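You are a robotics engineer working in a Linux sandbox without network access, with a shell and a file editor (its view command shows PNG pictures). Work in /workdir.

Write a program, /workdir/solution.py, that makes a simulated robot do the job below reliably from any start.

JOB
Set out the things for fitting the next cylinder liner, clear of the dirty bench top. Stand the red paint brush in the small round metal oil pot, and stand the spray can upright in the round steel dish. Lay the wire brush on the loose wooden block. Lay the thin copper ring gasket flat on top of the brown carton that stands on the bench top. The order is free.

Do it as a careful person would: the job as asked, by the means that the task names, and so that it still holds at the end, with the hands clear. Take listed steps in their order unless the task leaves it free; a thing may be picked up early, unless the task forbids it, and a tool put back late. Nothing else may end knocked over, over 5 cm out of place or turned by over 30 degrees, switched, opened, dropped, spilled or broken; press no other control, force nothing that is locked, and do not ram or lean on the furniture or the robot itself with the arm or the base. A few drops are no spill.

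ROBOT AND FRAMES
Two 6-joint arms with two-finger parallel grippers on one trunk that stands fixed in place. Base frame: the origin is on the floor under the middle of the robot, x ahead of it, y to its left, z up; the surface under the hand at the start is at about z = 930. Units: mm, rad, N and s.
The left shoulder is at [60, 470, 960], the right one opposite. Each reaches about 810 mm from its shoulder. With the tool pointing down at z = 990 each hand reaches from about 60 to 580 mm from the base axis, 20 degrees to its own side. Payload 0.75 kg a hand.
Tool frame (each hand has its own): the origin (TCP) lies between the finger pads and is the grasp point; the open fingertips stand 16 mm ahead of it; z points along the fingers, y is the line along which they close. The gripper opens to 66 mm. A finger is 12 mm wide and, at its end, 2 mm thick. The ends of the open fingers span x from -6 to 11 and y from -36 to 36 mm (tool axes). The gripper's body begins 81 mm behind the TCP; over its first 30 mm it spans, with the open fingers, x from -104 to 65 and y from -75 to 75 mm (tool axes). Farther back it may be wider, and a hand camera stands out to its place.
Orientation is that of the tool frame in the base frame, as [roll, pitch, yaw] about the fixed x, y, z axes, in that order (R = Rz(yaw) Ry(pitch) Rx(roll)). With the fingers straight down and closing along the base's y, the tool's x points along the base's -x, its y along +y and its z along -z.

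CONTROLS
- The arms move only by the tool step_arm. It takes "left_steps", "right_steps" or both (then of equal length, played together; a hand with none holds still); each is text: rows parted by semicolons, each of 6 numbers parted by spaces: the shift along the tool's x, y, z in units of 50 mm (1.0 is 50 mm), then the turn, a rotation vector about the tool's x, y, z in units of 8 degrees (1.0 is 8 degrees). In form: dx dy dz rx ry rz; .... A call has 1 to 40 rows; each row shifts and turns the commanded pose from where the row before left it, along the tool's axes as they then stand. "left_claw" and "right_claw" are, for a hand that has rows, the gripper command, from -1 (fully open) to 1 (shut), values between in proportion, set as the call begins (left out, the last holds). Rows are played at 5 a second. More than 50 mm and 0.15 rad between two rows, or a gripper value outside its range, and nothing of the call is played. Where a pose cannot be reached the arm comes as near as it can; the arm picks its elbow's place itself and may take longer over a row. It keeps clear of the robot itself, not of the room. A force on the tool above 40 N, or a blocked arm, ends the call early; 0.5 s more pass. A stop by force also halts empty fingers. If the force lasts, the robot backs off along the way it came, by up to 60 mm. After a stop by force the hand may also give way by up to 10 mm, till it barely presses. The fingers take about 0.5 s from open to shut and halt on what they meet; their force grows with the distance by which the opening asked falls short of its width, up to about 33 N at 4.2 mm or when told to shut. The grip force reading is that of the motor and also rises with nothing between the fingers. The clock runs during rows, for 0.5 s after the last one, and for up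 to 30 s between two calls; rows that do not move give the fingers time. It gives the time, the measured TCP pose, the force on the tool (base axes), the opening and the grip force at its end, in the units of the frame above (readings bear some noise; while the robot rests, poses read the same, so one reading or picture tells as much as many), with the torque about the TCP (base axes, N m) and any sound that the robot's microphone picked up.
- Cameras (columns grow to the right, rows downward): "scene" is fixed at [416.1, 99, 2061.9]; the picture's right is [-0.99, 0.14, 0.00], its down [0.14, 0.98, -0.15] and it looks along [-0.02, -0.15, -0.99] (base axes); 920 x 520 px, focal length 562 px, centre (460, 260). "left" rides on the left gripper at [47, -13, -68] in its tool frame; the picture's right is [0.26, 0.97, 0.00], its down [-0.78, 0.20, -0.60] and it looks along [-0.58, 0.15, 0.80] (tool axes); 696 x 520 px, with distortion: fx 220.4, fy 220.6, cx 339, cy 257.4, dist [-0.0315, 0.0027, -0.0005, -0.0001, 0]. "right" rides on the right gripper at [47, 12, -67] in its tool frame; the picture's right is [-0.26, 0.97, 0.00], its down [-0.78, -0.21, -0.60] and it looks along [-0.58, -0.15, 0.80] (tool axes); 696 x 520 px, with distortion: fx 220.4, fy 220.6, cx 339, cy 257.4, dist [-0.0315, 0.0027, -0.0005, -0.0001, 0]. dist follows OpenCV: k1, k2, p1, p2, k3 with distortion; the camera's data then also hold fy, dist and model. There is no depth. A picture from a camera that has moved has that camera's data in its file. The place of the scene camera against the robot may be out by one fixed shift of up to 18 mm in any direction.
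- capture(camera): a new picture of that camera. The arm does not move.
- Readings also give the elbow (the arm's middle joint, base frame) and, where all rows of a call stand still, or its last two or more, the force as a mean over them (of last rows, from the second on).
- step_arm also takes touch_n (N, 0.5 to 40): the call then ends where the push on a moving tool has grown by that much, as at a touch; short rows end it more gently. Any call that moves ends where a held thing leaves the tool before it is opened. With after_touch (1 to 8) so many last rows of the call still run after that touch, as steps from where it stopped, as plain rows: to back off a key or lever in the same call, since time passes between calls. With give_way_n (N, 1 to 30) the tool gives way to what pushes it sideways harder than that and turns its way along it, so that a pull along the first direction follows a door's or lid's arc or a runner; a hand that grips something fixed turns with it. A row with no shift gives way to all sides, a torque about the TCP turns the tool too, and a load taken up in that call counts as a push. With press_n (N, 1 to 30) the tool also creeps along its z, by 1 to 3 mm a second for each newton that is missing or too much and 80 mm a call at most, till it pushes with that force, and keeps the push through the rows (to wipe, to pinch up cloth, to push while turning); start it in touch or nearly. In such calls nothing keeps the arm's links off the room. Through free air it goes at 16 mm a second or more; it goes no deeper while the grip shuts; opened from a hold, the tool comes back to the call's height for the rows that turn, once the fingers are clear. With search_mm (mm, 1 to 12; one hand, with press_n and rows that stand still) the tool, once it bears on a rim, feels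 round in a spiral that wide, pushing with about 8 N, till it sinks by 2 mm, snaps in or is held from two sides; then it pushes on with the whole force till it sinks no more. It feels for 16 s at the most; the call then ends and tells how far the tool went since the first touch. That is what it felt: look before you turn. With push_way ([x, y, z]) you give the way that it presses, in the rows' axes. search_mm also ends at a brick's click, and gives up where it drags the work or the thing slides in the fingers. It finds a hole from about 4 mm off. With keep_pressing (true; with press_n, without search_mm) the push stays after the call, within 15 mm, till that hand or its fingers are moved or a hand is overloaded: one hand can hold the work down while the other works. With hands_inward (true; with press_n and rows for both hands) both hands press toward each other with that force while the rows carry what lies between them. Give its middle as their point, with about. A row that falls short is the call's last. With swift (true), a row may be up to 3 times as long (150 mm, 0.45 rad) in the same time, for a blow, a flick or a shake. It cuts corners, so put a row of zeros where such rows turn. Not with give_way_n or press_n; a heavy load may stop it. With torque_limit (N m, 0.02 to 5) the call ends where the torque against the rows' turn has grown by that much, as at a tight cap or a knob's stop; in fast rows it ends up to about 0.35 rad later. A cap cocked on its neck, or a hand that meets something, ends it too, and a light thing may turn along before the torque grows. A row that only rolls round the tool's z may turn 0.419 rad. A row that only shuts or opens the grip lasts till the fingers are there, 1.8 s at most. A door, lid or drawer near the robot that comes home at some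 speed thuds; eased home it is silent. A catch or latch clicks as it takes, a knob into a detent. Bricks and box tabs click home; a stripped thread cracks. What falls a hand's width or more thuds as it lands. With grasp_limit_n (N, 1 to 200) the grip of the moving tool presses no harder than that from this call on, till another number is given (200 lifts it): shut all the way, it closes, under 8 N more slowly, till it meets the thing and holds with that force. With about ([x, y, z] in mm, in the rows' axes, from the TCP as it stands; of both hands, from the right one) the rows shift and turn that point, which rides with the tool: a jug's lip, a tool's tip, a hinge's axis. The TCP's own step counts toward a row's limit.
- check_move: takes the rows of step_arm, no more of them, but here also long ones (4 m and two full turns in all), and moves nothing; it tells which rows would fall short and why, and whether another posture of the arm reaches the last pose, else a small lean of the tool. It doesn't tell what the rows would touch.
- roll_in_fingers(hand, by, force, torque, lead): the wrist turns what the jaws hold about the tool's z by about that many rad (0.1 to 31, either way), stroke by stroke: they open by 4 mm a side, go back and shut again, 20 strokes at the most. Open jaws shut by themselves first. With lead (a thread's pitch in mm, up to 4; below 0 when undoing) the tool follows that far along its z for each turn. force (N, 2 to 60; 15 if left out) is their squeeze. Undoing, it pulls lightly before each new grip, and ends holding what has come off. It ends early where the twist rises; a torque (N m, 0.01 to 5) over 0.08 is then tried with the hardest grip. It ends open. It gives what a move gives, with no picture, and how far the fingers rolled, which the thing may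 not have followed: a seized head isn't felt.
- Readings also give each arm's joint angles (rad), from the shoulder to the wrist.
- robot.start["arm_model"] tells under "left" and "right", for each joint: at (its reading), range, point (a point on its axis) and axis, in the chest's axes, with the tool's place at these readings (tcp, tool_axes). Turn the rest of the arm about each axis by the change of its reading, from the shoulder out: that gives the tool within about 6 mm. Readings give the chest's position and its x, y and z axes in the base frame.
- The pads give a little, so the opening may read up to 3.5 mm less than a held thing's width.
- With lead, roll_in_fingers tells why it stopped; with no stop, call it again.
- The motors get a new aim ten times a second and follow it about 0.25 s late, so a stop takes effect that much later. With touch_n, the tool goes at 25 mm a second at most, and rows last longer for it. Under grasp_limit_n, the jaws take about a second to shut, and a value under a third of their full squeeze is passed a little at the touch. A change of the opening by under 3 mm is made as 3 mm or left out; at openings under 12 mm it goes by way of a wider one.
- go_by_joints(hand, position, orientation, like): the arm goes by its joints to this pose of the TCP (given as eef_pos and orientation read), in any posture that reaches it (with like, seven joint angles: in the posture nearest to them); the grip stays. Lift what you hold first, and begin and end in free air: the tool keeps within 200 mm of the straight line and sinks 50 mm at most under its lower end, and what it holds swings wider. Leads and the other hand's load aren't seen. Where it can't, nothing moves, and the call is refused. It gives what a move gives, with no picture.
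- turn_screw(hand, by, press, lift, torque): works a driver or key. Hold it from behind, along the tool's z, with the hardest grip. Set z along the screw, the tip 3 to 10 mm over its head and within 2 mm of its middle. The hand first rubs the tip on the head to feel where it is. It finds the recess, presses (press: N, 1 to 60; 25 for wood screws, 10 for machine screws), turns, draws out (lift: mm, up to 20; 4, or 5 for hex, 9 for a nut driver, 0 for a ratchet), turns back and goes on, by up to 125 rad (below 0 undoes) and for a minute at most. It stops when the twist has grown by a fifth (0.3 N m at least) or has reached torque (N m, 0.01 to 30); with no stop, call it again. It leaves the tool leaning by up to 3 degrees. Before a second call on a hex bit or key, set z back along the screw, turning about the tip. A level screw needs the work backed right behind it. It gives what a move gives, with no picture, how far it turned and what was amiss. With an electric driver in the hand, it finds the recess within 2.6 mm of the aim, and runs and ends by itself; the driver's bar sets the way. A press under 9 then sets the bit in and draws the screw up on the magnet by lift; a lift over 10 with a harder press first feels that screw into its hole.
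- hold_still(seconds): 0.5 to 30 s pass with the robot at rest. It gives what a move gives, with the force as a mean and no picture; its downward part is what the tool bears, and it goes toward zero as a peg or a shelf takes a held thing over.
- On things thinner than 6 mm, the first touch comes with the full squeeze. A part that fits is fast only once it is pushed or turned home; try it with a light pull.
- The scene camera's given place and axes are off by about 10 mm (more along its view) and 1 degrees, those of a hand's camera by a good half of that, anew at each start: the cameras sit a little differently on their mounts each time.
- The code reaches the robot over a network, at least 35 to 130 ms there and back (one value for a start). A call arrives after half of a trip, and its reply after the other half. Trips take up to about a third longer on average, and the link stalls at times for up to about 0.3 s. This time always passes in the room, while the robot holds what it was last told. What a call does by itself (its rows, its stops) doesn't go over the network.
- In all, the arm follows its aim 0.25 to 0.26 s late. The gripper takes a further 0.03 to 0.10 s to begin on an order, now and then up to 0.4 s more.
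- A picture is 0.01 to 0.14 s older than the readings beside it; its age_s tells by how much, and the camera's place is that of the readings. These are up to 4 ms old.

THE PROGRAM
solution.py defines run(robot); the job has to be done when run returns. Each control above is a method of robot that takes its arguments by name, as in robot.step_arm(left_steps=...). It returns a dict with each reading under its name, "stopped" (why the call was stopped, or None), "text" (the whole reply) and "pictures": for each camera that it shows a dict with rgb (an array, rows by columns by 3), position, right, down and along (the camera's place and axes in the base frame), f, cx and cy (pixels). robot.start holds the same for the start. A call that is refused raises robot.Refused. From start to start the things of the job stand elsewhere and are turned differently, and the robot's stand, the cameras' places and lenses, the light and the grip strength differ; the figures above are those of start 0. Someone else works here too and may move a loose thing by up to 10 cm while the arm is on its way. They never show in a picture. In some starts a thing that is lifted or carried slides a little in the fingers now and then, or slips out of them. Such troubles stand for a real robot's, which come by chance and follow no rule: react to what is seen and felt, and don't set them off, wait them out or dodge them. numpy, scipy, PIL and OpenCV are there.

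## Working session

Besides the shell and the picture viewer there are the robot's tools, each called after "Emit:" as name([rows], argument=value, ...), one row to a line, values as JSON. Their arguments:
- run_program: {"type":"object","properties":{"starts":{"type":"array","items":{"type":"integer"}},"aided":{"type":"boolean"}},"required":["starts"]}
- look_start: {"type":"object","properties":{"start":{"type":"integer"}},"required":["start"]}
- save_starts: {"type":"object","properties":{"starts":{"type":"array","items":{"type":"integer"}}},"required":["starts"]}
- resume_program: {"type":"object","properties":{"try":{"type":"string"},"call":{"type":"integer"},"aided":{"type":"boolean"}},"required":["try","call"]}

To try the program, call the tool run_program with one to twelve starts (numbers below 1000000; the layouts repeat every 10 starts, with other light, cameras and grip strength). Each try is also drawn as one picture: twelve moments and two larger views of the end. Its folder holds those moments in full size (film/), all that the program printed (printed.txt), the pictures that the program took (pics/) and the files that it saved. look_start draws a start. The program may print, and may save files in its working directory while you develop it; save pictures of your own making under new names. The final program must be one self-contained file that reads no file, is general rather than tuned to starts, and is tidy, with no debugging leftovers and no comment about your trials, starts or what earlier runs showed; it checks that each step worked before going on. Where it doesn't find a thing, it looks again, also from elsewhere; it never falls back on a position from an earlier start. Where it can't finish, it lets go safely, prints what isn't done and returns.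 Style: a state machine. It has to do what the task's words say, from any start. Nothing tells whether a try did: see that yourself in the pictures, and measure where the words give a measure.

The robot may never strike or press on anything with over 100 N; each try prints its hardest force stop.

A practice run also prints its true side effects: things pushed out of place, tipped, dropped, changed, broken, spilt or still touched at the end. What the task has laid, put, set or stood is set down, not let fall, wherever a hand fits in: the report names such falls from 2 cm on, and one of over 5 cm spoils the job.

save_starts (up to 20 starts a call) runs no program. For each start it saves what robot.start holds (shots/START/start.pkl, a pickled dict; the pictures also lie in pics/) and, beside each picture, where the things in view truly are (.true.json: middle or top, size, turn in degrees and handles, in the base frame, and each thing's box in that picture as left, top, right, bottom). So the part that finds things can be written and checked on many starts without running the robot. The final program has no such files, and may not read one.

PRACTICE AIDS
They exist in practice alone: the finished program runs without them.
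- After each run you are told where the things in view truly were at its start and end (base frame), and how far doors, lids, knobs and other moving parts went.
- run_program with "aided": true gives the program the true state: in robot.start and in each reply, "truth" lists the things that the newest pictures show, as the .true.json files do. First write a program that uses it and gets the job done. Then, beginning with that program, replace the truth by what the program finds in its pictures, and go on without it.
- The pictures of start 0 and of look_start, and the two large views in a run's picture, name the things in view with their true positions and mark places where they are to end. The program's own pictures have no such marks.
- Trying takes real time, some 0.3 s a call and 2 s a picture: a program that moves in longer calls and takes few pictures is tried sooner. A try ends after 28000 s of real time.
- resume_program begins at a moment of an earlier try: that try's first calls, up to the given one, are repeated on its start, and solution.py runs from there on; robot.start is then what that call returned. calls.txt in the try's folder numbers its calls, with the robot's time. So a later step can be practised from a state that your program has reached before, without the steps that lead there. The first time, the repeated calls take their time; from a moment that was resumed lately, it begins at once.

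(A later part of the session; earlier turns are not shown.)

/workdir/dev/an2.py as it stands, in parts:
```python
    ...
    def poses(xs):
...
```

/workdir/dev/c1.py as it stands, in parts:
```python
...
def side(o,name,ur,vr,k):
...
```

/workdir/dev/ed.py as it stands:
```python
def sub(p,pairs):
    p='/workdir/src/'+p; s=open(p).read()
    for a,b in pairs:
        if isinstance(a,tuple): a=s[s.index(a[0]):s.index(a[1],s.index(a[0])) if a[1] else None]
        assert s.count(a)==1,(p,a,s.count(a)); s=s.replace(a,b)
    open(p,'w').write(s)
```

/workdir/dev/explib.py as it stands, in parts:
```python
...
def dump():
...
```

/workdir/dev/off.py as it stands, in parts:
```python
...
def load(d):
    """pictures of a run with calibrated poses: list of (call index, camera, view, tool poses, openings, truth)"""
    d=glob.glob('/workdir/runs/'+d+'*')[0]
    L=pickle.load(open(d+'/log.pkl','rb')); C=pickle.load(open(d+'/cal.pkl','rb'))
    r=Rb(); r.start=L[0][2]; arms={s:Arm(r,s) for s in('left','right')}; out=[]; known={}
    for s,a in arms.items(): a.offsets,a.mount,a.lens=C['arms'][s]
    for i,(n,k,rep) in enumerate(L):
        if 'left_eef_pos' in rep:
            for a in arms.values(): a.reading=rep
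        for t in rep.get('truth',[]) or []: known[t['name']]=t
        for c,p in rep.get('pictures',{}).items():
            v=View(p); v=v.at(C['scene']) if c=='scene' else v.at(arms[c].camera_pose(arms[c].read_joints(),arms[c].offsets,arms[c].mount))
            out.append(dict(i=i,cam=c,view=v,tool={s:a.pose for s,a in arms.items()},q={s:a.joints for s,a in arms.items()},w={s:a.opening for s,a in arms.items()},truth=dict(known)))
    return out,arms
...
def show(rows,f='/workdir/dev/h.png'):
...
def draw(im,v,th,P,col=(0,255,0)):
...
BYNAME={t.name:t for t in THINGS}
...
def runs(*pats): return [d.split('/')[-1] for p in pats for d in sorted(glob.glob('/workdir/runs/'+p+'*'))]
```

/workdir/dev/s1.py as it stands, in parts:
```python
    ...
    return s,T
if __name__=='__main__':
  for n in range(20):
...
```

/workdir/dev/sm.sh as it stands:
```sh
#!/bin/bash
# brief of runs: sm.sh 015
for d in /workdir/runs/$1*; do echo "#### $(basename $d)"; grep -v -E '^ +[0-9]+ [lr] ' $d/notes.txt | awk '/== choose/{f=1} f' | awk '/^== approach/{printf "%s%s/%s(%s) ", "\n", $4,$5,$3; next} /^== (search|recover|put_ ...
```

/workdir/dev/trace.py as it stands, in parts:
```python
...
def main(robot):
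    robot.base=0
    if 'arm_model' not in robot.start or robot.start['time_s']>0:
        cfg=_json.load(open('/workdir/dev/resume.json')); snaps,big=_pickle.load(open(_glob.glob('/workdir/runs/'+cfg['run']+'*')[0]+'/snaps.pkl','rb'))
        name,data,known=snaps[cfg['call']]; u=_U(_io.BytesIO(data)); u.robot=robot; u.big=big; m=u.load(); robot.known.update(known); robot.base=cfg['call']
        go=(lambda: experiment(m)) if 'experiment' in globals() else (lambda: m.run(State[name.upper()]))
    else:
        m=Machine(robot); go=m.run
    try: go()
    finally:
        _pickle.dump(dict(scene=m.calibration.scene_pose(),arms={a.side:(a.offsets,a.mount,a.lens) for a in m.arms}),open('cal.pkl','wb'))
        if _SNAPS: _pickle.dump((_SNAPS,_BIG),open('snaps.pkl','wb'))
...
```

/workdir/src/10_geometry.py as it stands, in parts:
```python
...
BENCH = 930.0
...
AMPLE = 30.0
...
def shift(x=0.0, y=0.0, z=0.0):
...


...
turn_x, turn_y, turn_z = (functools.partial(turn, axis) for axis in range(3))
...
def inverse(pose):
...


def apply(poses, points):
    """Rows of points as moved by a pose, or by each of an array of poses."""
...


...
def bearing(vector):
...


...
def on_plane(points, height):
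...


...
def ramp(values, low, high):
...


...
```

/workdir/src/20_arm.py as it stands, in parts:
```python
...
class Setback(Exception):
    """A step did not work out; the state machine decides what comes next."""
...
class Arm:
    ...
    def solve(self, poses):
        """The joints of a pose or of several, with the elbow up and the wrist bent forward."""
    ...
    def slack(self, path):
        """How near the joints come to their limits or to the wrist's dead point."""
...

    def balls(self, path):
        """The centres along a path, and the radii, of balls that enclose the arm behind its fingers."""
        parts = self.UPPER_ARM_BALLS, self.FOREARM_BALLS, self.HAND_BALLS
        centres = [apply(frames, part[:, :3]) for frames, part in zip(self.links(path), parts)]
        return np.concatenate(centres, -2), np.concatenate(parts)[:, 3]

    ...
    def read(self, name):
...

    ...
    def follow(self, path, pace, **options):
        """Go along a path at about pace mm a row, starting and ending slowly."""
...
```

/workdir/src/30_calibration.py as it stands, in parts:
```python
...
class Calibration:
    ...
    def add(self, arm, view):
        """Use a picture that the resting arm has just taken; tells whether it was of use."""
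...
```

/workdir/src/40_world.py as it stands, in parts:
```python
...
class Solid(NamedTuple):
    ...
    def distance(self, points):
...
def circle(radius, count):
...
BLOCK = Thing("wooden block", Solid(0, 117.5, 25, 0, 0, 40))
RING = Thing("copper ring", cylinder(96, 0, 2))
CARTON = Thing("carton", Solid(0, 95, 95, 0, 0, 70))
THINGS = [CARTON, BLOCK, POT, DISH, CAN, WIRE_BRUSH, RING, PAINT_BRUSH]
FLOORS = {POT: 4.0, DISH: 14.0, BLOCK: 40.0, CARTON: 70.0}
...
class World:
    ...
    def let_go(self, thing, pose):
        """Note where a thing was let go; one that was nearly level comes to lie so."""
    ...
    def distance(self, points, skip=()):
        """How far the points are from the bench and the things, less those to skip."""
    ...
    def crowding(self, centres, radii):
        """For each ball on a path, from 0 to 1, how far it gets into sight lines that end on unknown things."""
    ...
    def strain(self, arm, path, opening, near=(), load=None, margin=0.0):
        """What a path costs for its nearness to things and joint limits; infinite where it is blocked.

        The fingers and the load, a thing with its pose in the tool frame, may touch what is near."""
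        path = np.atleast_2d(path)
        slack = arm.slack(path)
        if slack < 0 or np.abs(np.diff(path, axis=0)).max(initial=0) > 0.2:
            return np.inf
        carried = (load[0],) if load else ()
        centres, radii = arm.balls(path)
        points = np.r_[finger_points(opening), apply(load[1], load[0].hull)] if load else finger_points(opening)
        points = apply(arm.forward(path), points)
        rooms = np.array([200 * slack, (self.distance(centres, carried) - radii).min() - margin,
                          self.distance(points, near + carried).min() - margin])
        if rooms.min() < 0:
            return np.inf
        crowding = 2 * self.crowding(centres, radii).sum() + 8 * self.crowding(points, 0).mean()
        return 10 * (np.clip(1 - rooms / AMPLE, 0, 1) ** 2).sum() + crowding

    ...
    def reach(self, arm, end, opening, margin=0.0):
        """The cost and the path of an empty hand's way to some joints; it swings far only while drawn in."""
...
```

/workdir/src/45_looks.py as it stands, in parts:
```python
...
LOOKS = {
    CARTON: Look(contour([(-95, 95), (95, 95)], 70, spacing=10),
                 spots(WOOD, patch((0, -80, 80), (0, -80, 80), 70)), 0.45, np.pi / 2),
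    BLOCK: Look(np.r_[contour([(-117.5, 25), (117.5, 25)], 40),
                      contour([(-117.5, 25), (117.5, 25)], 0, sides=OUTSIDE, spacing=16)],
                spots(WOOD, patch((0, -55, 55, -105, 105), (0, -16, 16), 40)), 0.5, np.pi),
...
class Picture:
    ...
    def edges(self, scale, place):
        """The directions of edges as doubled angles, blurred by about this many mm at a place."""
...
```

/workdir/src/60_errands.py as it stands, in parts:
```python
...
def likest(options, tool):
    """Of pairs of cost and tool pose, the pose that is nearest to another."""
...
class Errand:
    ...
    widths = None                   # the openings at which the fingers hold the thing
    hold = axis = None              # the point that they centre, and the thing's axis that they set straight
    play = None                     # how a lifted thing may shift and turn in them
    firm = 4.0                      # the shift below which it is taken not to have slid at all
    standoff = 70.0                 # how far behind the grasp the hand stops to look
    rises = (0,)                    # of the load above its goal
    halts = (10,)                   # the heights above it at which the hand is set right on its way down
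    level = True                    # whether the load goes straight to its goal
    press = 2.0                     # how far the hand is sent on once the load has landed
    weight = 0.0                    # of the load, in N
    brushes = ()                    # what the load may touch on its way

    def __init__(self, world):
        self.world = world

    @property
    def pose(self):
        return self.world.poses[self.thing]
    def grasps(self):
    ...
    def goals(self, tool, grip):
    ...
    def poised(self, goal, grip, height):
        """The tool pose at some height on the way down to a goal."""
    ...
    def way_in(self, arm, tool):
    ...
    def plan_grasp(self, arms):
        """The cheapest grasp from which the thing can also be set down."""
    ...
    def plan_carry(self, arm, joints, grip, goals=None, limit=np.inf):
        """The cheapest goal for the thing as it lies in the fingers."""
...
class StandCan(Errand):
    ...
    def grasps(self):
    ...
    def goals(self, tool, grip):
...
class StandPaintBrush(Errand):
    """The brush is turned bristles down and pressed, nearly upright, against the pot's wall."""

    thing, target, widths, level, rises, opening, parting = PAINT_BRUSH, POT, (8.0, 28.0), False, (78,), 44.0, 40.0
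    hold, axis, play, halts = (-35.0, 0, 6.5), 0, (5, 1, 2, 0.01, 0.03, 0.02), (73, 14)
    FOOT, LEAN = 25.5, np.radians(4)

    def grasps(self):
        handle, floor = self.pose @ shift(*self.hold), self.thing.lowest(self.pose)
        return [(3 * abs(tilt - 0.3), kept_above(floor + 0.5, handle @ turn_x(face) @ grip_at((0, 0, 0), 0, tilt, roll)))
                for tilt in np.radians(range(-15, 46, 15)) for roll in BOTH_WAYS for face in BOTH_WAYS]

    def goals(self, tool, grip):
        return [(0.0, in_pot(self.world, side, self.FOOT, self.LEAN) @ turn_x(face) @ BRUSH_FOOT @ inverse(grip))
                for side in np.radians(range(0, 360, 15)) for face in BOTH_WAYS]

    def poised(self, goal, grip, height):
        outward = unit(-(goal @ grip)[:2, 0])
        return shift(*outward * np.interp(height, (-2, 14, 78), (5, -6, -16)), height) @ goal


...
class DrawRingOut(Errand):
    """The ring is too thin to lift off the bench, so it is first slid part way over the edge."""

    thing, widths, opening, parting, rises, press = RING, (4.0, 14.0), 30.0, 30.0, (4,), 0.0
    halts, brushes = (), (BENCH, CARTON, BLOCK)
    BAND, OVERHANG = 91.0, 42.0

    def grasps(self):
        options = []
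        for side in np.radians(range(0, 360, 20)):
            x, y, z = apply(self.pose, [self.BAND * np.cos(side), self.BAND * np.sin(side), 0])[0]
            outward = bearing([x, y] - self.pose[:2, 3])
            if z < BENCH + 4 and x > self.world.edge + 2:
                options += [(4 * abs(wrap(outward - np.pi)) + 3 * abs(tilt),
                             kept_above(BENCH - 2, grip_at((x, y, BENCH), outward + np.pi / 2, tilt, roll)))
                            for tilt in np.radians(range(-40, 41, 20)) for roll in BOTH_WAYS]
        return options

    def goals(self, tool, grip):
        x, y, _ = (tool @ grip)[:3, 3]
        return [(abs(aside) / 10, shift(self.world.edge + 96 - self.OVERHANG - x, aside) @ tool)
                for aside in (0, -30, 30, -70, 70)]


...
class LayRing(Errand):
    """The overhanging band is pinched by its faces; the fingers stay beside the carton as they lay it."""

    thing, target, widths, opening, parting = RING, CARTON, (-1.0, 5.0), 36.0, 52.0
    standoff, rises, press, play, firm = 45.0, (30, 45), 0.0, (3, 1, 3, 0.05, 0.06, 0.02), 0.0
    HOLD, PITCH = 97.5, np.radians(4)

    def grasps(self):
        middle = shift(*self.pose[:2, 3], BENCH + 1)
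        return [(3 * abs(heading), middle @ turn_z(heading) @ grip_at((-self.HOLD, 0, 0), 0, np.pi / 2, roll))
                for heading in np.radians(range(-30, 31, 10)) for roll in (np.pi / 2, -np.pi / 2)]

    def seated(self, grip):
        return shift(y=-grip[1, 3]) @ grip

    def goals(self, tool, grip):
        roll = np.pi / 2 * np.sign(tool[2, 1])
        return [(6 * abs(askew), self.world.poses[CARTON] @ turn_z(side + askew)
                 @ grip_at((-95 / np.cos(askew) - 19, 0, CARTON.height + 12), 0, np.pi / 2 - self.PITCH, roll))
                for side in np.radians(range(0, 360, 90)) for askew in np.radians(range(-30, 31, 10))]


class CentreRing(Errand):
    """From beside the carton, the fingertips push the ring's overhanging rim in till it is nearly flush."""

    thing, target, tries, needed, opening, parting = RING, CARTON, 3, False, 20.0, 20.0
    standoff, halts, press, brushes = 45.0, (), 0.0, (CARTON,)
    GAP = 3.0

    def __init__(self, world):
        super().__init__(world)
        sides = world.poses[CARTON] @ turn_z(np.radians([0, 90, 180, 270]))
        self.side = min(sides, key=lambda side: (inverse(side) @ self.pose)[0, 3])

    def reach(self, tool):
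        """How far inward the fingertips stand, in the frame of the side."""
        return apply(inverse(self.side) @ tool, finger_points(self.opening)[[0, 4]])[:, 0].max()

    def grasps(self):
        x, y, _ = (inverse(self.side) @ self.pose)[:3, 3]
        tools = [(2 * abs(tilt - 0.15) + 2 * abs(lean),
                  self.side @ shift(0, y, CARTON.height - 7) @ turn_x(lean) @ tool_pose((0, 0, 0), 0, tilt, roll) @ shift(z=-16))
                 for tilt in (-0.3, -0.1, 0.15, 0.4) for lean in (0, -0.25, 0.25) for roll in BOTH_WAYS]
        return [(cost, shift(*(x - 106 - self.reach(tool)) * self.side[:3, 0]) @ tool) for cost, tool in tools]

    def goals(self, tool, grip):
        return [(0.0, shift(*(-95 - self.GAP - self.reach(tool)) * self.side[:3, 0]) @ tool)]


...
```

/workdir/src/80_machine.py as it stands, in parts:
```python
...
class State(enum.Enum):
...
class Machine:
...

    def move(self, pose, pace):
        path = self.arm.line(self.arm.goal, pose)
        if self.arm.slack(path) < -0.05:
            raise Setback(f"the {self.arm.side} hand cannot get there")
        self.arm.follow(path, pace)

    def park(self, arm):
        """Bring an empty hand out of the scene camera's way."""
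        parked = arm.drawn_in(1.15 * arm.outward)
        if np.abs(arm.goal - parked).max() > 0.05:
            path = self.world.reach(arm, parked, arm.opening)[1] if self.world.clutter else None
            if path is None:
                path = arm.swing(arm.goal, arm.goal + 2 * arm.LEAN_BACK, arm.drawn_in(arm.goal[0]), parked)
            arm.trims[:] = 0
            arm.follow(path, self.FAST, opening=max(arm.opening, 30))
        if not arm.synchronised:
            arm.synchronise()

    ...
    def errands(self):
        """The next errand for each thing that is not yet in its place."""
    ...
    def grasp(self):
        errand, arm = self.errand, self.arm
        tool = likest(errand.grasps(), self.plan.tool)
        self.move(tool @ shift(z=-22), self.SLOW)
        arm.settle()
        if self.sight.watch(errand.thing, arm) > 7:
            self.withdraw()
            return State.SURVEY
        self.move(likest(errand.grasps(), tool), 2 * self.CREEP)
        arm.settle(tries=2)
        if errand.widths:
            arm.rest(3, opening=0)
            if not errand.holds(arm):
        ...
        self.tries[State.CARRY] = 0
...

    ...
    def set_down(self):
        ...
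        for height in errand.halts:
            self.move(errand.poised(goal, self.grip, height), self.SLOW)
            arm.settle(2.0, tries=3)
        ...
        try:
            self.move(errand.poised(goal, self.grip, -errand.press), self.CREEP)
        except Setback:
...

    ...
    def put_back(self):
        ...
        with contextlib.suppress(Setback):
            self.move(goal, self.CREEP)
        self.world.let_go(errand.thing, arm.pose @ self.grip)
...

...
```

```bash
cd /workdir; dev/sm.sh 016 | cut -c1-150; grep -n -B14 -A14 'SETBACK' runs/016_start26/notes.txt | cut -c1-210
```

```text
#### 016_start21

StandCan/right(45) 
LayWireBrush/left(72) 
      find m 0.37 moved 86 wire brush [535, 339, 950] yaw 104 tilt 0  ERR [1, -4, 0] true yaw 106.0 tilt 0 z [930.0, 970.0]
LayWireBrush/left(80) 
DrawRingOut/left(105) 
LayRing/left(125) 
CentreRing/left(152) 
      find m 0.50 moved 16 copper ring [631, 42, 1001] yaw 1 tilt 0  ERR [-3, -7, 0] true yaw -92.0 tilt 0 z [1000.0, 1002.0]
StandPaintBrush/right(169) {!! SETBACK carry stopped in row 6 (right hand): the held thing left the tool; the commande} [recover 181] 
StandPaintBrush/right(186) 
      find m 0.23 moved 69 paint brush [578, -121, 994] yaw -15 tilt 123  ERR [-7, -4, 2] true yaw -15.0 tilt 141 z [931.0, 1053.0]
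cpu 76.25491765
#### 016_start22

StandCan/right(45) 
LayWireBrush/left(72) 
      find m -0.01 moved 0 wire brush [533, 289, 990] yaw -3 tilt 0  ERR [8, -7, 0] true yaw -1.0 tilt 0 z [970.0, 1010.0]
DrawRingOut/left(102) 
LayRing/left(118) 
CentreRing/left(146) 
      find m 0.56 moved 14 copper ring [540, 141, 1001] yaw -2 tilt 0  ERR [5, -9, 0] true yaw -92.0 tilt 0 z [1000.0, 1002.0]
StandPaintBrush/right(164) 
      find m 0.20 moved 15 paint brush [603, -29, 1022] yaw -151 tilt 100  ERR [-3, -13, 0] true yaw -163.0 tilt 85 z [934.0, 1110.0]
cpu 70.187088676
#### 016_start24

StandCan/right(66) 
LayWireBrush/left(94) 
DrawRingOut/left(122) 
LayRing/left(136) 
CentreRing/left(165) 
StandPaintBrush/left(182) 
cpu 74.80897072600001
#### 016_start25

StandCan/right(45) 
LayWireBrush/left(73) 
      find m 0.11 moved 14 wire brush [555, 154, 990] yaw 2 tilt 0  ERR [5, -4, 0] true yaw 4.0 tilt 0 z [970.0, 1010.0]
DrawRingOut/right(100) 
LayRing/left(117) 
      find m -0.09 moved 0 carton [592, -5, 965] yaw 89 tilt 0  ERR [2, -5, 0] true yaw -90.0 tilt 0 z [930.0, 1000.0]
CentreRing/right(143) 
StandPaintBrush/right(162) 
      find m -0.21 moved 5 paint brush [383, -191, 936] yaw -8 tilt 0  ERR [18, 44, 0] true yaw -8.0 tilt 1 z [930.0, 944.0]
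      find m 0.44 moved 76 paint brush [353, -261, 936] yaw -9 tilt 0  ERR [-2, -2, 0] true yaw -9.0 tilt 0 z [930.0, 943.0]
StandPaintBrush/right(173) 
      find m 0.23 moved 17 paint brush [641, -182, 1024] yaw 129 tilt 83  ERR [-3, 1, 2] true yaw -179.0 tilt 86 z [934.0, 1110.0]
cpu 76.148482943
#### 016_start26

StandCan/right(45) {!! SETBACK set_down stopped in row 4 (right hand): the force on the tool passed its limit } [recover 64] 
LayWireBrush/left(89) 
      find m -0.02 moved 0 wooden block [589, 205, 950] yaw -1 tilt 0  ERR [5, 2, 0] true yaw 178.0 tilt 0 z [930.0, 970.0]
DrawRingOut/left(118) 
LayRing/left(135) 
CentreRing/left(160) 
StandPaintBrush/right(181) 
      find m -0.03 moved 0 oil pot [585, -112, 960] yaw 0 tilt 0  ERR [7, 1, 0] true yaw 108.0 tilt 0 z [930.0, 990.0]
cpu 68.471645341
#### 016_start27

StandCan/right(45) 
LayWireBrush/left(69) 
      find m 0.07 moved 16 wire brush [536, 119, 990] yaw 6 tilt 0  ERR [1, 1, 0] true yaw 8.0 tilt 0 z [970.0, 1010.0]
DrawRingOut/left(92) {!! SETBACK carry stopped in row 6 (left hand): the held thing left the tool; the commanded} [recover 101] 
      find m 0.69 moved 15 copper ring [362, 0, 931] yaw 0 tilt 0  ERR [-3, 0, 0] true yaw -90.0 tilt 0 z [930.0, 932.0]
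DrawRingOut/left(106) 
LayRing/right(120) 
CentreRing/right(149) 
      find m 0.36 moved 13 copper ring [582, -17, 1001] yaw 33 tilt 0  ERR [-4, 1, 0] true yaw -58.0 tilt 0 z [1000.0, 1002.0]
CentreRing/right(165) 
StandPaintBrush/right(185) 
      find m -0.02 moved 0 oil pot [689, -157, 960] yaw 0 tilt 0  ERR [-1, 1, 0] true yaw -8.0 tilt 0 z [930.0, 990.0]
      find m 0.16 moved 16 paint brush [652, -158, 1022] yaw -174 tilt 86  ERR [-4, 2, 0] true yaw 1.0 tilt 95 z [934.0, 1110.0]
cpu 74.25255273500001
64-   50 r 5 t 118.9 [ 437.8 -370.4 1130.9] err [-0.2  0.1 -0.4] [ 0.1 -0.1  0. ] F [16.0, 11.9, 5.8] w 66.0 0.0  
65-    find m 0.26 moved 1 spray can [444, -387, 1030] yaw 132 tilt 0  ERR [5, 0, 0] true yaw 178.0 tilt 0 z [930.0, 1129.0]
66-   53 r 9 t 122.2 [ 444.6 -389.3 1119.3] err [ 0.2 -1.8  1.7] [-0.1  0.2 -0.4] F [15.2, 12.6, 5.5] w 66.0 0.0  
67-   54 r 5 t 123.8 [ 444.6 -387.7 1117.1] err [ 0.2 -0.1 -0.5] [-0.   0.1  0.2] F [15.4, 10.6, 6.7] w 66.0 0.0  
68-   55 r 3 t 124.9 [ 444.4 -387.7 1117.1] err [-0.  -0.2 -0.5] [-0.   0.   0.2] F [10.5, 7.3, 2.0] w 36.6 33.3  
69-== carry 55 StandCan right
70-    find m 0.10 moved 0 steel dish [657, -296, 951] yaw 0 tilt 0  ERR [5, 1, 0] true yaw 165.0 tilt 0 z [930.0, 972.0]
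71-   59 r 42 t 135.4 [ 655.6 -295.2 1180.4] err [-1.6  0.9 -0.7] [-0.  -0.1 -0.1] F [-29.1, -9.7, -20.3] w 36.6 32.6  
72-    in_hand expected spray can [655, -295, 1093] yaw -165 tilt 0  ERR [4, -2, -2] true yaw -119.0 tilt 0 z [996.0, 1195.0]
73-    in_hand seen     spray can [660, -295, 1091] yaw -163 tilt 0  ERR [9, -2, -4] true yaw -119.0 tilt 0 z [996.0, 1195.0]
74-    find m 0.06 moved 0 steel dish [657, -296, 951] yaw 0 tilt 0  ERR [5, 1, 0] true yaw 165.0 tilt 0 z [930.0, 972.0]
75-    plan cost 9.0 cpu 2.2
76-== set_down 63 StandCan right
77-   64 r 6 t 138.3 [ 654.4 -293.9 1175. ] err [ 2.7  2.5 -1.4] [0.1 0.5 0.6] F [-14.8, -5.6, -10.4] w 36.6 32.7 stopped in row 4 (right hand): the force on the tool passed its limit at 40 N (the readings are 
78:!! SETBACK set_down stopped in row 4 (right hand): the force on the tool passed its limit at 40 N (the readings are from after the stop); the commanded pose is now the measured one
79-== recover 64 StandCan right
80-    in_hand expected spray can [659, -293, 1086] yaw -164 tilt 0  ERR [9, -1, -3] true yaw -120.0 tilt 0 z [989.0, 1189.0]
81-    in_hand seen     spray can [659, -293, 1086] yaw -164 tilt 0  ERR [9, -1, -3] true yaw -120.0 tilt 0 z [989.0, 1189.0]
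82-== carry 66 StandCan right
83-    find m 0.05 moved 0 steel dish [657, -296, 951] yaw 0 tilt 0  ERR [5, 1, 0] true yaw 165.0 tilt 0 z [930.0, 972.0]
84-   69 r 6 t 141.7 [ 650.9 -298.5 1195.5] err [-0.8 -2.1 13.1] [ 0.4 -1.6  0.2] F [35.5, 13.1, 15.7] w 36.6 32.8  
85-    in_hand expected spray can [658, -298, 1107] yaw -164 tilt 1  ERR [8, -2, -3] true yaw -120.0 tilt 3 z [1009.0, 1211.0]
86-    in_hand seen     spray can [659, -299, 1112] yaw -163 tilt 3  ERR [9, -3, 2] true yaw -120.0 tilt 3 z [1009.0, 1211.0]
87-    find m 0.05 moved 0 steel dish [657, -296, 951] yaw 0 tilt 0  ERR [5, 1, 0] true yaw 165.0 tilt 0 z [930.0, 972.0]
88-    plan cost 8.2 cpu 2.1
89-== set_down 73 StandCan right
90-   74 r 5 t 144.9 [ 652.3 -299.1 1188.9] err [-0.5 -1.2 18.1] [ 0.3 -2.   0.1] F [0.9, 1.7, 3.2] w 36.6 33.2  
91-   75 r 5 t 146.5 [ 653.  -298.8 1173.3] err [ 0.3 -0.9  2.5] [ 0.4 -0.4 -0.1] F [6.5, 2.1, 6.6] w 36.6 32.7  
92-   76 r 5 t 148.0 [ 653.2 -299.7 1173.8] err [ 0.4 -1.8  3. ] [-0.3 -0.2  0.1] F [-16.3, -6.7, -11.5] w 36.6 33.6  
```

```bash
cd /workdir && awk '/== approach.*StandPaint/{c++} c==2' runs/016_start21/notes.txt | cut -c1-190 | head -40
```

```text
== approach 186 StandPaintBrush right
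   187 r 27 t 401.4 [ 464.7 -127.6 1018.3] err [0.7 0.3 1.8] [ 0.1 -0.2  0.1] F [-9.7, -9.5, -1.5] w 44.0 0.1  
    find m 0.52 moved 0 paint brush [429, -114, 936] yaw 159 tilt 0  ERR [-1, -4, 0] true yaw 160.0 tilt 0 z [930.0, 943.0]
== grasp 189 StandPaintBrush right
   190 r 9 t 405.2 [ 463.5 -127.7  967.8] err [-0.9  0.1 -0.7] [-0.2  0.  -0.1] F [23.3, 20.4, 4.6] w 44.0 0.1  
    find m 0.52 moved 0 paint brush [429, -114, 936] yaw 159 tilt 0  ERR [-1, -4, 0] true yaw 160.0 tilt 0 z [930.0, 943.0]
   193 r 7 t 408.7 [ 464.8 -128.5  946.7] err [ 0.5 -0.8  0.2] [-0.1  0.2  0.1] F [-6.8, -4.2, 3.3] w 44.0 0.0  
   194 r 3 t 409.9 [ 465.  -128.5  946.7] err [ 0.7 -0.8  0.2] [-0.   0.2  0. ] F [-8.5, -7.3, 2.3] w 19.6 33.2  
== carry 194 StandPaintBrush right
    find m 0.16 moved 0 oil pot [613, -130, 960] yaw 0 tilt 0  ERR [-6, -5, 0] true yaw 107.0 tilt 0 z [930.0, 990.0]
   197 r 39 t 419.3 [ 585.2 -119.9 1134.7] err [-0.6  2.8 -3.2] [-0.6  0.3  0.5] F [-8.6, -11.5, 0.1] w 19.6 32.6  
    in_hand expected paint brush [597, -124, 1097] yaw -24 tilt 93  ERR [-4, -7, 4] true yaw -18.0 tilt 94 z [1005.0, 1181.0]
    in_hand seen     paint brush [600, -124, 1097] yaw -30 tilt 94  ERR [-1, -7, 4] true yaw -18.0 tilt 94 z [1005.0, 1181.0]
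    find m 0.12 moved 0 oil pot [613, -130, 960] yaw 0 tilt 0  ERR [-6, -5, 0] true yaw 107.0 tilt 0 z [930.0, 990.0]
    plan cost 2.4 cpu 1.8
== set_down 201 StandPaintBrush right
   202 r 5 t 422.5 [ 584.5 -120.9 1130.9] err [-0.6  1.7 -2. ] [-0.1  0.2  0.1] F [2.6, 3.5, 4.5] w 19.6 33.2  
   203 r 5 t 424.1 [ 583.8 -122.1 1132. ] err [-1.2  0.4 -0.9] [-0.4 -0.1 -0.1] F [9.6, 11.3, -3.3] w 19.6 32.5  
   204 r 10 t 426.7 [ 575.9 -119.3 1073.6] err [-0.3  0.9 -0.3] [-0.  -0.1  0. ] F [0.3, -1.6, 3.8] w 19.6 32.8  
    in_hand expected paint brush [588, -123, 1036] yaw -15 tilt 94  ERR [-4, -6, 4] true yaw -10.0 tilt 94 z [944.0, 1120.0]
    in_hand seen     paint brush [591, -123, 1036] yaw -17 tilt 96  ERR [-1, -6, 4] true yaw -10.0 tilt 94 z [944.0, 1120.0]
   207 r 10 t 430.0 [ 567.6 -117.8 1063. ] err [ 2.1 -0.5  5.1] [-0.6 -1.2  0.2] F [12.9, 13.1, 7.6] w 19.2 33.4  
== release 207 StandPaintBrush right
   208 r 3 t 431.4 [ 564.4 -117.8 1055.9] err [-1.1 -0.4 -2. ] [-0.2  0.2 -0. ] F [3.0, 3.6, 3.0] w 40.3 0.1  
   209 r 11 t 434.3 [ 499.3  -98.9 1050.2] err [ 1.2  0.3 -2.9] [-0.3  0.3 -0.1] F [11.4, 17.9, -5.2] w 40.3 0.0  
== survey 209 StandPaintBrush right
   210 r 36 t 442.1 [ 156.2 -686.2 1234.8] err [-1.9  2.9 -0.2] [ 0.3  0.3 -0.2] F [2.5, -0.7, -3.5] w 40.3 0.1  
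    find m 0.01 moved 0 wooden block [599, 163, 950] yaw -1 tilt 0  ERR [-1, -7, 0] true yaw 0.0 tilt 0 z [930.0, 970.0]
    find m 0.01 moved 0 oil pot [613, -130, 960] yaw 0 tilt 0  ERR [-5, -5, 0] true yaw 108.0 tilt 0 z [930.0, 990.0]
    find m 0.09 moved 0 spray can [609, -280, 1044] yaw 166 tilt 0  ERR [-6, -2, 0] true yaw 25.0 tilt 0 z [944.0, 1143.0]
    find m 0.23 moved 69 paint brush [578, -121, 994] yaw -15 tilt 123  ERR [-7, -4, 2] true yaw -15.0 tilt 141 z [931.0, 1053.0]
== choose 211 NoneType right
    plan cost 2.4 cpu 0.0
== finish 211 NoneType right
cpu 76.25491765
```

```bash
cd /workdir && cat > dev/f1.py <<'E'
exec(open('/workdir/dev/off.py').read())
rows=[]
for run in runs('014','015','016'):
    L=pickle.load(open('runs/'+run+'/log.pkl','rb'))
    for n,k,r in L:
        if 'model' in r:
            s=r['model']['side']; rows.append((r['model']['read'][2],np.linalg.norm(r[s+'_wrist_force']),r['mark'][0],r['mark'][1],r['model']['read'][4],run))
b=np.array([r[0] for r in rows]); F=np.array([r[1] for r in rows])
print(L[0][2]['arm_model']['left']['range'])
for lo in np.arange(0.1,2.6,0.15):
    m=(b>=lo)&(b<lo+0.15)
    if m.any(): print('%.2f'%lo,m.sum(),np.percentile(F[m],[50,90,100]).round(),collections.Counter(rows[i][3] for i in np.flatnonzero(m)).most_common(3))
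print([ (round(r[0],2),round(r[1]),r[2],r[3],round(r[4],2)) for r in rows if r[1]>30])
E
python3 dev/f1.py
```

```text
[[-3.05433, 3.05433], [-1.81514, 1.22173], [0.0, 0.0], [0.03491, 3.10669], [-3.05433, 3.05433], [-1.8326, 2.19911], [-3.05433, 3.05433]]
0.40 5 [30. 35. 36.] [('CentreRing', 4), ('StandPaintBrush', 1)]
0.55 21 [14. 38. 40.] [('CentreRing', 12), ('LayWireBrush', 5), ('StandPaintBrush', 4)]
0.70 74 [25. 34. 41.] [('CentreRing', 49), ('LayWireBrush', 7), ('StandCan', 7)]
0.85 147 [23. 31. 34.] [('CentreRing', 56), ('StandPaintBrush', 33), ('LayWireBrush', 32)]
1.00 192 [20. 26. 33.] [('NoneType', 56), ('CentreRing', 32), ('StandPaintBrush', 30)]
1.15 212 [19. 23. 29.] [('NoneType', 60), ('DrawRingOut', 32), ('StandCan', 28)]
1.30 425 [ 9. 19. 25.] [('NoneType', 176), ('StandPaintBrush', 67), ('StandCan', 44)]
1.45 197 [ 8. 19. 22.] [('StandPaintBrush', 52), ('LayRing', 45), ('LayWireBrush', 32)]
1.60 230 [10. 18. 23.] [('NoneType', 65), ('StandPaintBrush', 59), ('StandCan', 46)]
1.75 173 [15. 18. 25.] [('StandPaintBrush', 59), ('NoneType', 51), ('StandCan', 28)]
1.90 77 [ 8. 15. 18.] [('LayRing', 29), ('StandPaintBrush', 14), ('DrawRingOut', 13)]
2.05 45 [13. 16. 17.] [('LayRing', 35), ('StandCan', 5), ('StandPaintBrush', 3)]
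2.20 2 [5. 5. 5.] [('StraightenPaintBrush', 2)]
[(np.float64(0.96), 30, 'carry', 'StandCan', np.float64(1.22)), (np.float64(0.89), 30, 'grasp', 'CentreRing', np.float64(1.61)), (np.float64(0.93), 30, 'set_down', 'CentreRing', np.float64(0.58)), (np.float64(0.77), 30, 'carry', 'CentreRing', np.float64(1.25)), (np.float64(0.97), 30, 'carry', 'StandCan', np.float64(1.21)), (np.float64(0.85), 30, 'recover', 'LayWireBrush', np.float64(1.67)), (np.float64(0.92), 32, 'grasp', 'CentreRing', np.float64(1.22)), (np.float64(0.72), 35, 'carry', 'CentreRing', np.float64(1.28)), (np.float64(0.83), 31, 'carry', 'StandPaintBrush', np.float64(1.14)), (np.float64(0.92), 30, 'grasp', 'CentreRing', np.float64(1.21)), (np.float64(0.91), 31, 'grasp', 'CentreRing', np.float64(1.17)), (np.float64(0.82), 31, 'carry', 'CentreRing', np.float64(1.2)), (np.float64(0.66), 38, 'grasp', 'CentreRing', np.float64(1.35)), (np.float64(0.63), 40, 'grasp', 'CentreRing', np.float64(1.32)), (np.float64(0.65), 39, 'grasp', 'CentreRing', np.float64(1.3)), (np.float64(0.51), 36, 'carry', 'CentreRing', np.float64(1.37)), (np.float64(0.48), 33, 'set_down', 'CentreRing', np.float64(1.38)), (np.float64(0.89), 31, 'carry', 'StandCan', np.float64(1.49)), (np.float64(1.03), 31, 'set_down', 'StandCan', np.float64(1.44)), (np.float64(0.93), 30, 'carry', 'LayWireBrush', np.float64(1.19)), (np.float64(1.0), 32, 'set_down', 'LayWireBrush', np.float64(1.14)), (np.float64(0.73), 34, 'carry', 'CentreRing', np.float64(1.23)), (np.float64(0.72), 34, 'set_down', 'CentreRing', np.float64(1.24)), (np.float64(0.72), 31, 'release', 'CentreRing', np.float64(1.24)), (np.float64(0.89), 31, 'set_down', 'LayWireBrush', np.float64(1.22)), (np.float64(0.73), 31, 'carry', 'CentreRing', np.float64(1.26)), (np.float64(0.7), 31, 'set_down', 'CentreRing',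 np.float64(1.27)), (np.float64(0.72), 34, 'release', 'CentreRing', np.float64(1.34)), (np.float64(0.87), 32, 'grasp', 'StandPaintBrush', np.float64(1.56)), (np.float64(0.45), 30, 'recover', 'StandPaintBrush', np.float64(1.87)), (np.float64(0.89), 31, 'grasp', 'StandPaintBrush', np.float64(1.55)), (np.float64(0.73), 32, 'carry', 'LayWireBrush', np.float64(1.34)), (np.float64(0.78), 37, 'set_down', 'LayWireBrush', np.float64(1.29)), (np.float64(0.79), 31, 'set_down', 'LayWireBrush', np.float64(1.27)), (np.float64(0.88), 32, 'set_down', 'LayWireBrush', np.float64(1.21)), (np.float64(0.9), 32, 'release', 'LayWireBrush', np.float64(1.19)), (np.float64(0.93), 31, 'grasp', 'DrawRingOut', np.float64(1.55)), (np.float64(0.86), 33, 'grasp', 'CentreRing', np.float64(1.23)), (np.float64(0.87), 31, 'grasp', 'CentreRing', np.float64(1.23)), (np.float64(0.71), 34, 'carry', 'CentreRing', np.float64(1.26)), (np.float64(0.74), 37, 'carry', 'StandCan', np.float64(1.1)), (np.float64(0.78), 41, 'carry', 'StandCan', np.float64(1.07)), (np.float64(0.81), 37, 'set_down', 'StandCan', np.float64(1.07)), (np.float64(0.99), 34, 'set_down', 'StandCan', np.float64(0.94)), (np.float64(0.99), 33, 'set_down', 'StandCan', np.float64(0.93)), (np.float64(1.05), 33, 'set_down', 'StandCan', np.float64(0.9)), (np.float64(0.9), 31, 'carry', 'LayWireBrush', np.float64(1.2)), (np.float64(0.91), 32, 'grasp', 'CentreRing', np.float64(1.21)), (np.float64(0.73), 34, 'carry', 'CentreRing', np.float64(1.26)), (np.float64(0.71), 35, 'set_down', 'CentreRing', np.float64(1.27)), (np.float64(0.71), 32, 'release', 'CentreRing', np.float64(1.27)), (np.float64(0.72), 34, 'release', 'CentreRing', np.float64(1.34)), (np.float64(0.82), 35, 'set_down', 'StandPaintBrush', np.float64(1.2)), (np.float64(0.85), 32, 'carry', 'CentreRing',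 np.float64(1.2)), (np.float64(0.75), 34, 'grasp', 'CentreRing', np.float64(1.32)), (np.float64(0.58), 36, 'carry', 'CentreRing', np.float64(1.34))]
```

```bash
cd /workdir && python3 - <<'E'
exec(open('dev/ed.py').read())
sub('20_arm.py',[('''    def balls(self, path):''','''    def stretch(self, path):
        """From 0 to 1, how nearly straight the elbow gets; its friction then reads as a large force."""
        return ramp(path[:, 2].min() - self.offsets[2], 1.0, 0.55)

    def balls(self, path):''')])
sub('40_world.py',[("        return 10 * (np.clip(1 - rooms / AMPLE, 0, 1) ** 2).sum() + crowding","        return 10 * (ramp(rooms, AMPLE, 0) ** 2).sum() + 10 * arm.stretch(path) ** 2 + crowding")])
sub('80_machine.py',[(("    def move(self, pose, pace):","    def park"),'''    def move(self, pace, *poses):
        path = self.arm.line(self.arm.goal, *poses)
        if self.arm.slack(path) < -0.05:
            raise Setback(f"the {self.arm.side} hand cannot get there")
        self.arm.follow(path, pace)

'''),
("self.move(tool @ shift(z=-22), self.SLOW)","self.move(self.SLOW, tool @ shift(z=-22))"),
("self.move(likest(errand.grasps(), tool), 2 * self.CREEP)","self.move(2 * self.CREEP, likest(errand.grasps(), tool))"),
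("self.move(errand.poised(goal, self.grip, height), self.SLOW)","self.move(self.SLOW, errand.poised(goal, self.grip, height))"),
("            self.move(errand.poised(goal, self.grip, -errand.press), self.CREEP)","            self.move(self.CREEP, *(errand.poised(goal, self.grip, height) for height in errand.landing))"),
("self.move(goal, self.CREEP)","self.move(self.CREEP, goal)")])
sub('60_errands.py',[("    press = 2.0                     # how far the hand is sent on once the load has landed\n","    landing = (-2,)                 # and those that it then creeps through, to a little beyond the goal\n"),
("    thing, widths, opening, parting, rises, press = RING, (4.0, 14.0), 30.0, 30.0, (4,), 0.0","    thing, widths, opening, parting, rises, landing = RING, (4.0, 14.0), 30.0, 30.0, (4,), (0,)"),
("    standoff, rises, press, play, firm = 45.0, (30, 45), 0.0,","    standoff, rises, landing, play, firm = 45.0, (30, 45), (0,),"),
("    standoff, halts, press, brushes = 45.0, (), 0.0, (CARTON,)","    standoff, halts, landing, brushes = 45.0, (), (0,), (CARTON,)"),
("    hold, axis, play, halts = (-35.0, 0, 6.5), 0, (5, 1, 2, 0.01, 0.03, 0.02), (73, 14)","    hold, axis, play, halts, landing = (-35.0, 0, 6.5), 0, (5, 1, 2, 0.01, 0.03, 0.02), (73, 14), (8, -2)"),
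("np.interp(height, (-2, 14, 78), (5, -6, -16))","np.interp(height, (8, 14, 78), (5, -6, -16))")])
E
cat > dev/p2.py <<'E'
# planning on made-up layouts: all errands in turn
exec(open('/workdir/dev/off.py').read())
import io
def machine(run,call=None):
    snaps,big=pickle.load(open('/workdir/runs/'+run+'/snaps.pkl','rb'))
    class U(pickle.Unpickler):
        def persistent_load(s,k):
            if k[0]=='robot': return None
            if k[0]=='big': return big[k[1]]
            if k[0]=='class': return globals().get(k[1])
            if k[0]=='state': return State[k[1]]
            return BYNAME[k[1]]
        def find_class(s,m,n): return globals()[n] if n in globals() and not m.startswith(('numpy','coll','scipy')) else super().find_class(m,n)
    call=call or min(c for c,v in snaps.items() if v[0]=='approach')
    return U(io.BytesIO(snaps[call][1])).load()
def free(w,th,P,gap=15):
    pts=apply(P,np.r_[th.hull,LOOKS[th].edges[:,:3]])
    if th is RING: pts=np.r_[pts,apply(P,on_plane(circle(50,8),1))]
    others=[o for o in w.poses if o is not th]
    return w.distance(pts,(th,BENCH)).min()>gap and pts[:,0].min()>w.edge+8 and w.crowding(pts[None],0).max()<0.6 and all(th.solids[0].distance(apply(inverse(P)@w.poses[o],o.hull)).min()>gap for o in others)
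if __name__=='__main__':
    rng=np.random.default_rng(int(sys.argv[1])); fails=collections.Counter(); n=0
    for run in runs(*sys.argv[3:]):
        for rep in range(int(sys.argv[2])):
            m=machine(run); w=m.world; n+=1
            for th in THINGS:
                for _ in range(40):
                    r=100 if th not in FLOORS else 50; a=rng.uniform(0,7); d=rng.uniform(0.3,1)*r
                    P=shift(d*np.cos(a),d*np.sin(a))@w.poses[th]@turn_z(rng.uniform(-3.2,3.2) if th not in(BLOCK,CARTON) else rng.uniform(-.3,.3))
                    if free(w,th,P): w.poses[th]=P; break
            line=''; t=time.time(); done=set()
            for step in range(8):
                for e in m.errands():
                    if type(e) in done: continue
                    p=e.plan_grasp(m.arms)
                    if p.arm: break
                else: break
                grip=inverse(p.tool)@e.pose; c=e.plan_carry(p.arm,p.arm.solve(p.tool),grip); w.let_go(e.thing,c.tool@grip); done.add(type(e))
                line+=' %s/%s %.0f'%(type(e).__name__.replace('Brush','').replace('Stand',''),p.arm.side[0],p.cost)
            left=[e for e in m.errands() if type(e) not in done]
            for e in left: fails[type(e).__name__]+=1
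            if left or '-v' in sys.argv:
                print(run,rep,line,'LEFT',[(type(e).__name__,e.pose[:2,3].round().tolist(),round(np.degrees(bearing(e.pose[:,0]))),w.poses[e.target or CARTON][:2,3].round().tolist()) for e in left],'edge %.0f'%w.edge,flush=True)
                pickle.dump(({t.name:p for t,p in w.poses.items()},run),open('/tmp/fail_%s_%d.pkl'%(run,rep),'wb'))
    print(n,fails)
E
time (python3 dev/p2.py 1 6 016_start21 016_start22 016_start24 016_start25 016_start26 > /tmp/a.txt 2>&1 & python3 dev/p2.py 2 6 016_start27 015_start3 015_start8 015_start9 015_start10 > /tmp/b.txt 2>&1; wait); cat /tmp/a.txt /tmp/b.txt | cut -c1-220
```

```text
016_start21 1  Can/r 1 DrawRingOut/l 0 LayRing/l 10 CentreRing/l 17 Paint/r 14 LEFT [('LayWireBrush', [683.0, 397.0], 7, [592.0, 191.0])] edge 319
016_start21 2  Can/r 1 DrawRingOut/l 1 LayRing/l 9 CentreRing/l 14 Paint/r 2 LEFT [('LayWireBrush', [636.0, 351.0], 51, [574.0, 195.0])] edge 319
016_start21 3  Can/r 2 DrawRingOut/l 2 LayRing/l 9 LEFT [('LayWireBrush', [686.0, 415.0], 3, [583.0, 173.0]), ('CentreRing', [652.0, 26.0], 0, [669.0, 26.0]), ('StandPaintBrush', [498.0, -81.0], -122, [577.0, -132.0])] e
016_start25 1  Can/r 4 LayWire/l 12 DrawRingOut/l 1 LayRing/l 9 Paint/r 20 LEFT [('CentreRing', [616.0, 5.0], 2, [633.0, 5.0])] edge 275
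016_start26 2  Can/r 11 LayWire/l 89 DrawRingOut/r 6 LayRing/l 9 Paint/r 2 LEFT [('CentreRing', [657.0, 55.0], 176, [674.0, 54.0])] edge 326
016_start26 5  Can/r 17 LayWire/l 89 DrawRingOut/l 1 LayRing/l 10 Paint/r 3 LEFT [('CentreRing', [670.0, 41.0], 82, [688.0, 40.0])] edge 326
30 Counter({'CentreRing': 4, 'LayWireBrush': 3, 'StandPaintBrush': 1})
Traceback (most recent call last):
  File "/workdir/dev/p2.py", line 33, in <module>
    for e in m.errands():
             ~~~~~~~~~^^
  File "<string>", line 1554, in errands
AttributeError: 'Sight' object has no attribute 'missing'
real	2m34.558s
user	2m59.707s
sys	0m0.946s
```

```bash
cd /workdir && sed -i 's/    return U(io.BytesIO(snaps\[call\]\[1\])).load()/    m=U(io.BytesIO(snaps[call][1])).load(); m.sight.missing=[]; return m/' dev/p2.py && cat > dev/p3.py <<'E'
__name__='x'; exec(open('/workdir/dev/p2.py').read())
ims=[]
for spec in sys.argv[1:]:
    f,kind=spec.split(':'); poses,run=pickle.load(open('/tmp/fail_%s.pkl'%f,'rb')); m=machine(run); w=m.world; w.poses={BYNAME[k]:v for k,v in poses.items()}
    e=globals()[kind](w); print(spec)
    for arm in m.arms:
        for cost,tool in e.grasps():
            q=arm.solve(tool); s=arm.slack(q)
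            if s>0:
                c=w.strain(arm,e.way_in(arm,tool),e.opening,(e.thing,BENCH)+e.brushes); grip=inverse(tool)@e.pose
                ce,ra=arm.balls(e.way_in(arm,tool))
                print('  ',arm.side,'cost %.1f slack %.2f strain %.1f room %.0f'%(cost,s,c,(w.distance(ce)-ra).min()),'goal slacks',np.round(sorted([arm.slack(arm.solve(g)) for _,g in e.goals(tool,grip)])[-2:],2),'carry %.1f'%e.plan_carry(arm,q,grip).cost,'reach %.1f'%w.reach(arm,e.way_in(arm,tool)[0],e.opening)[0])
    v,g=w.clutter; im=v.rgb.copy(); im[g<1]=(255,0,0)
    for th,P in w.poses.items(): draw(im,v,th,P)
    ims.append(im)
show([[i] for i in ims])
E
python3 dev/p3.py 016_start21_1:LayWireBrush 016_start21_2:LayWireBrush 016_start21_3:StandPaintBrush
```

```text
016_start21_1:LayWireBrush
   left cost 1.0 slack 0.21 strain 19.3 room 20 goal slacks [0.41 0.43] carry inf reach 12.0
   left cost 1.0 slack 0.08 strain 17.2 room 11 goal slacks [0.39 0.39] carry inf reach 10.2
   left cost 1.6 slack 0.46 strain inf room -4 goal slacks [0.61 0.62] carry inf reach 2.5
   left cost 1.6 slack 0.28 strain inf room -26 goal slacks [0.61 0.62] carry inf reach 1.5
   left cost 2.1 slack 0.13 strain inf room -15 goal slacks [0.43 0.44] carry inf reach 8.4
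   left cost 2.1 slack 0.13 strain inf room -29 goal slacks [0.43 0.44] carry inf reach 6.8
016_start21_2:LayWireBrush
   left cost 1.0 slack 0.23 strain 16.0 room 20 goal slacks [0.57 0.57] carry inf reach 14.1
   left cost 1.0 slack 0.26 strain 14.3 room 11 goal slacks [0.3 0.3] carry inf reach 10.1
   left cost 1.6 slack 0.36 strain inf room -4 goal slacks [0.53 0.54] carry inf reach 0.6
   left cost 1.6 slack 0.37 strain inf room -26 goal slacks [0.52 0.53] carry inf reach 0.8
   left cost 2.1 slack 0.37 strain inf room -15 goal slacks [0.32 0.33] carry inf reach 7.7
   left cost 2.1 slack 0.37 strain inf room -34 goal slacks [0.31 0.32] carry inf reach inf
016_start21_3:StandPaintBrush
   right cost 1.7 slack 0.12 strain inf room 24 goal slacks [0.53 0.54] carry inf reach inf
   right cost 1.7 slack 0.00 strain inf room 29 goal slacks [0.48 0.5 ] carry inf reach inf
```

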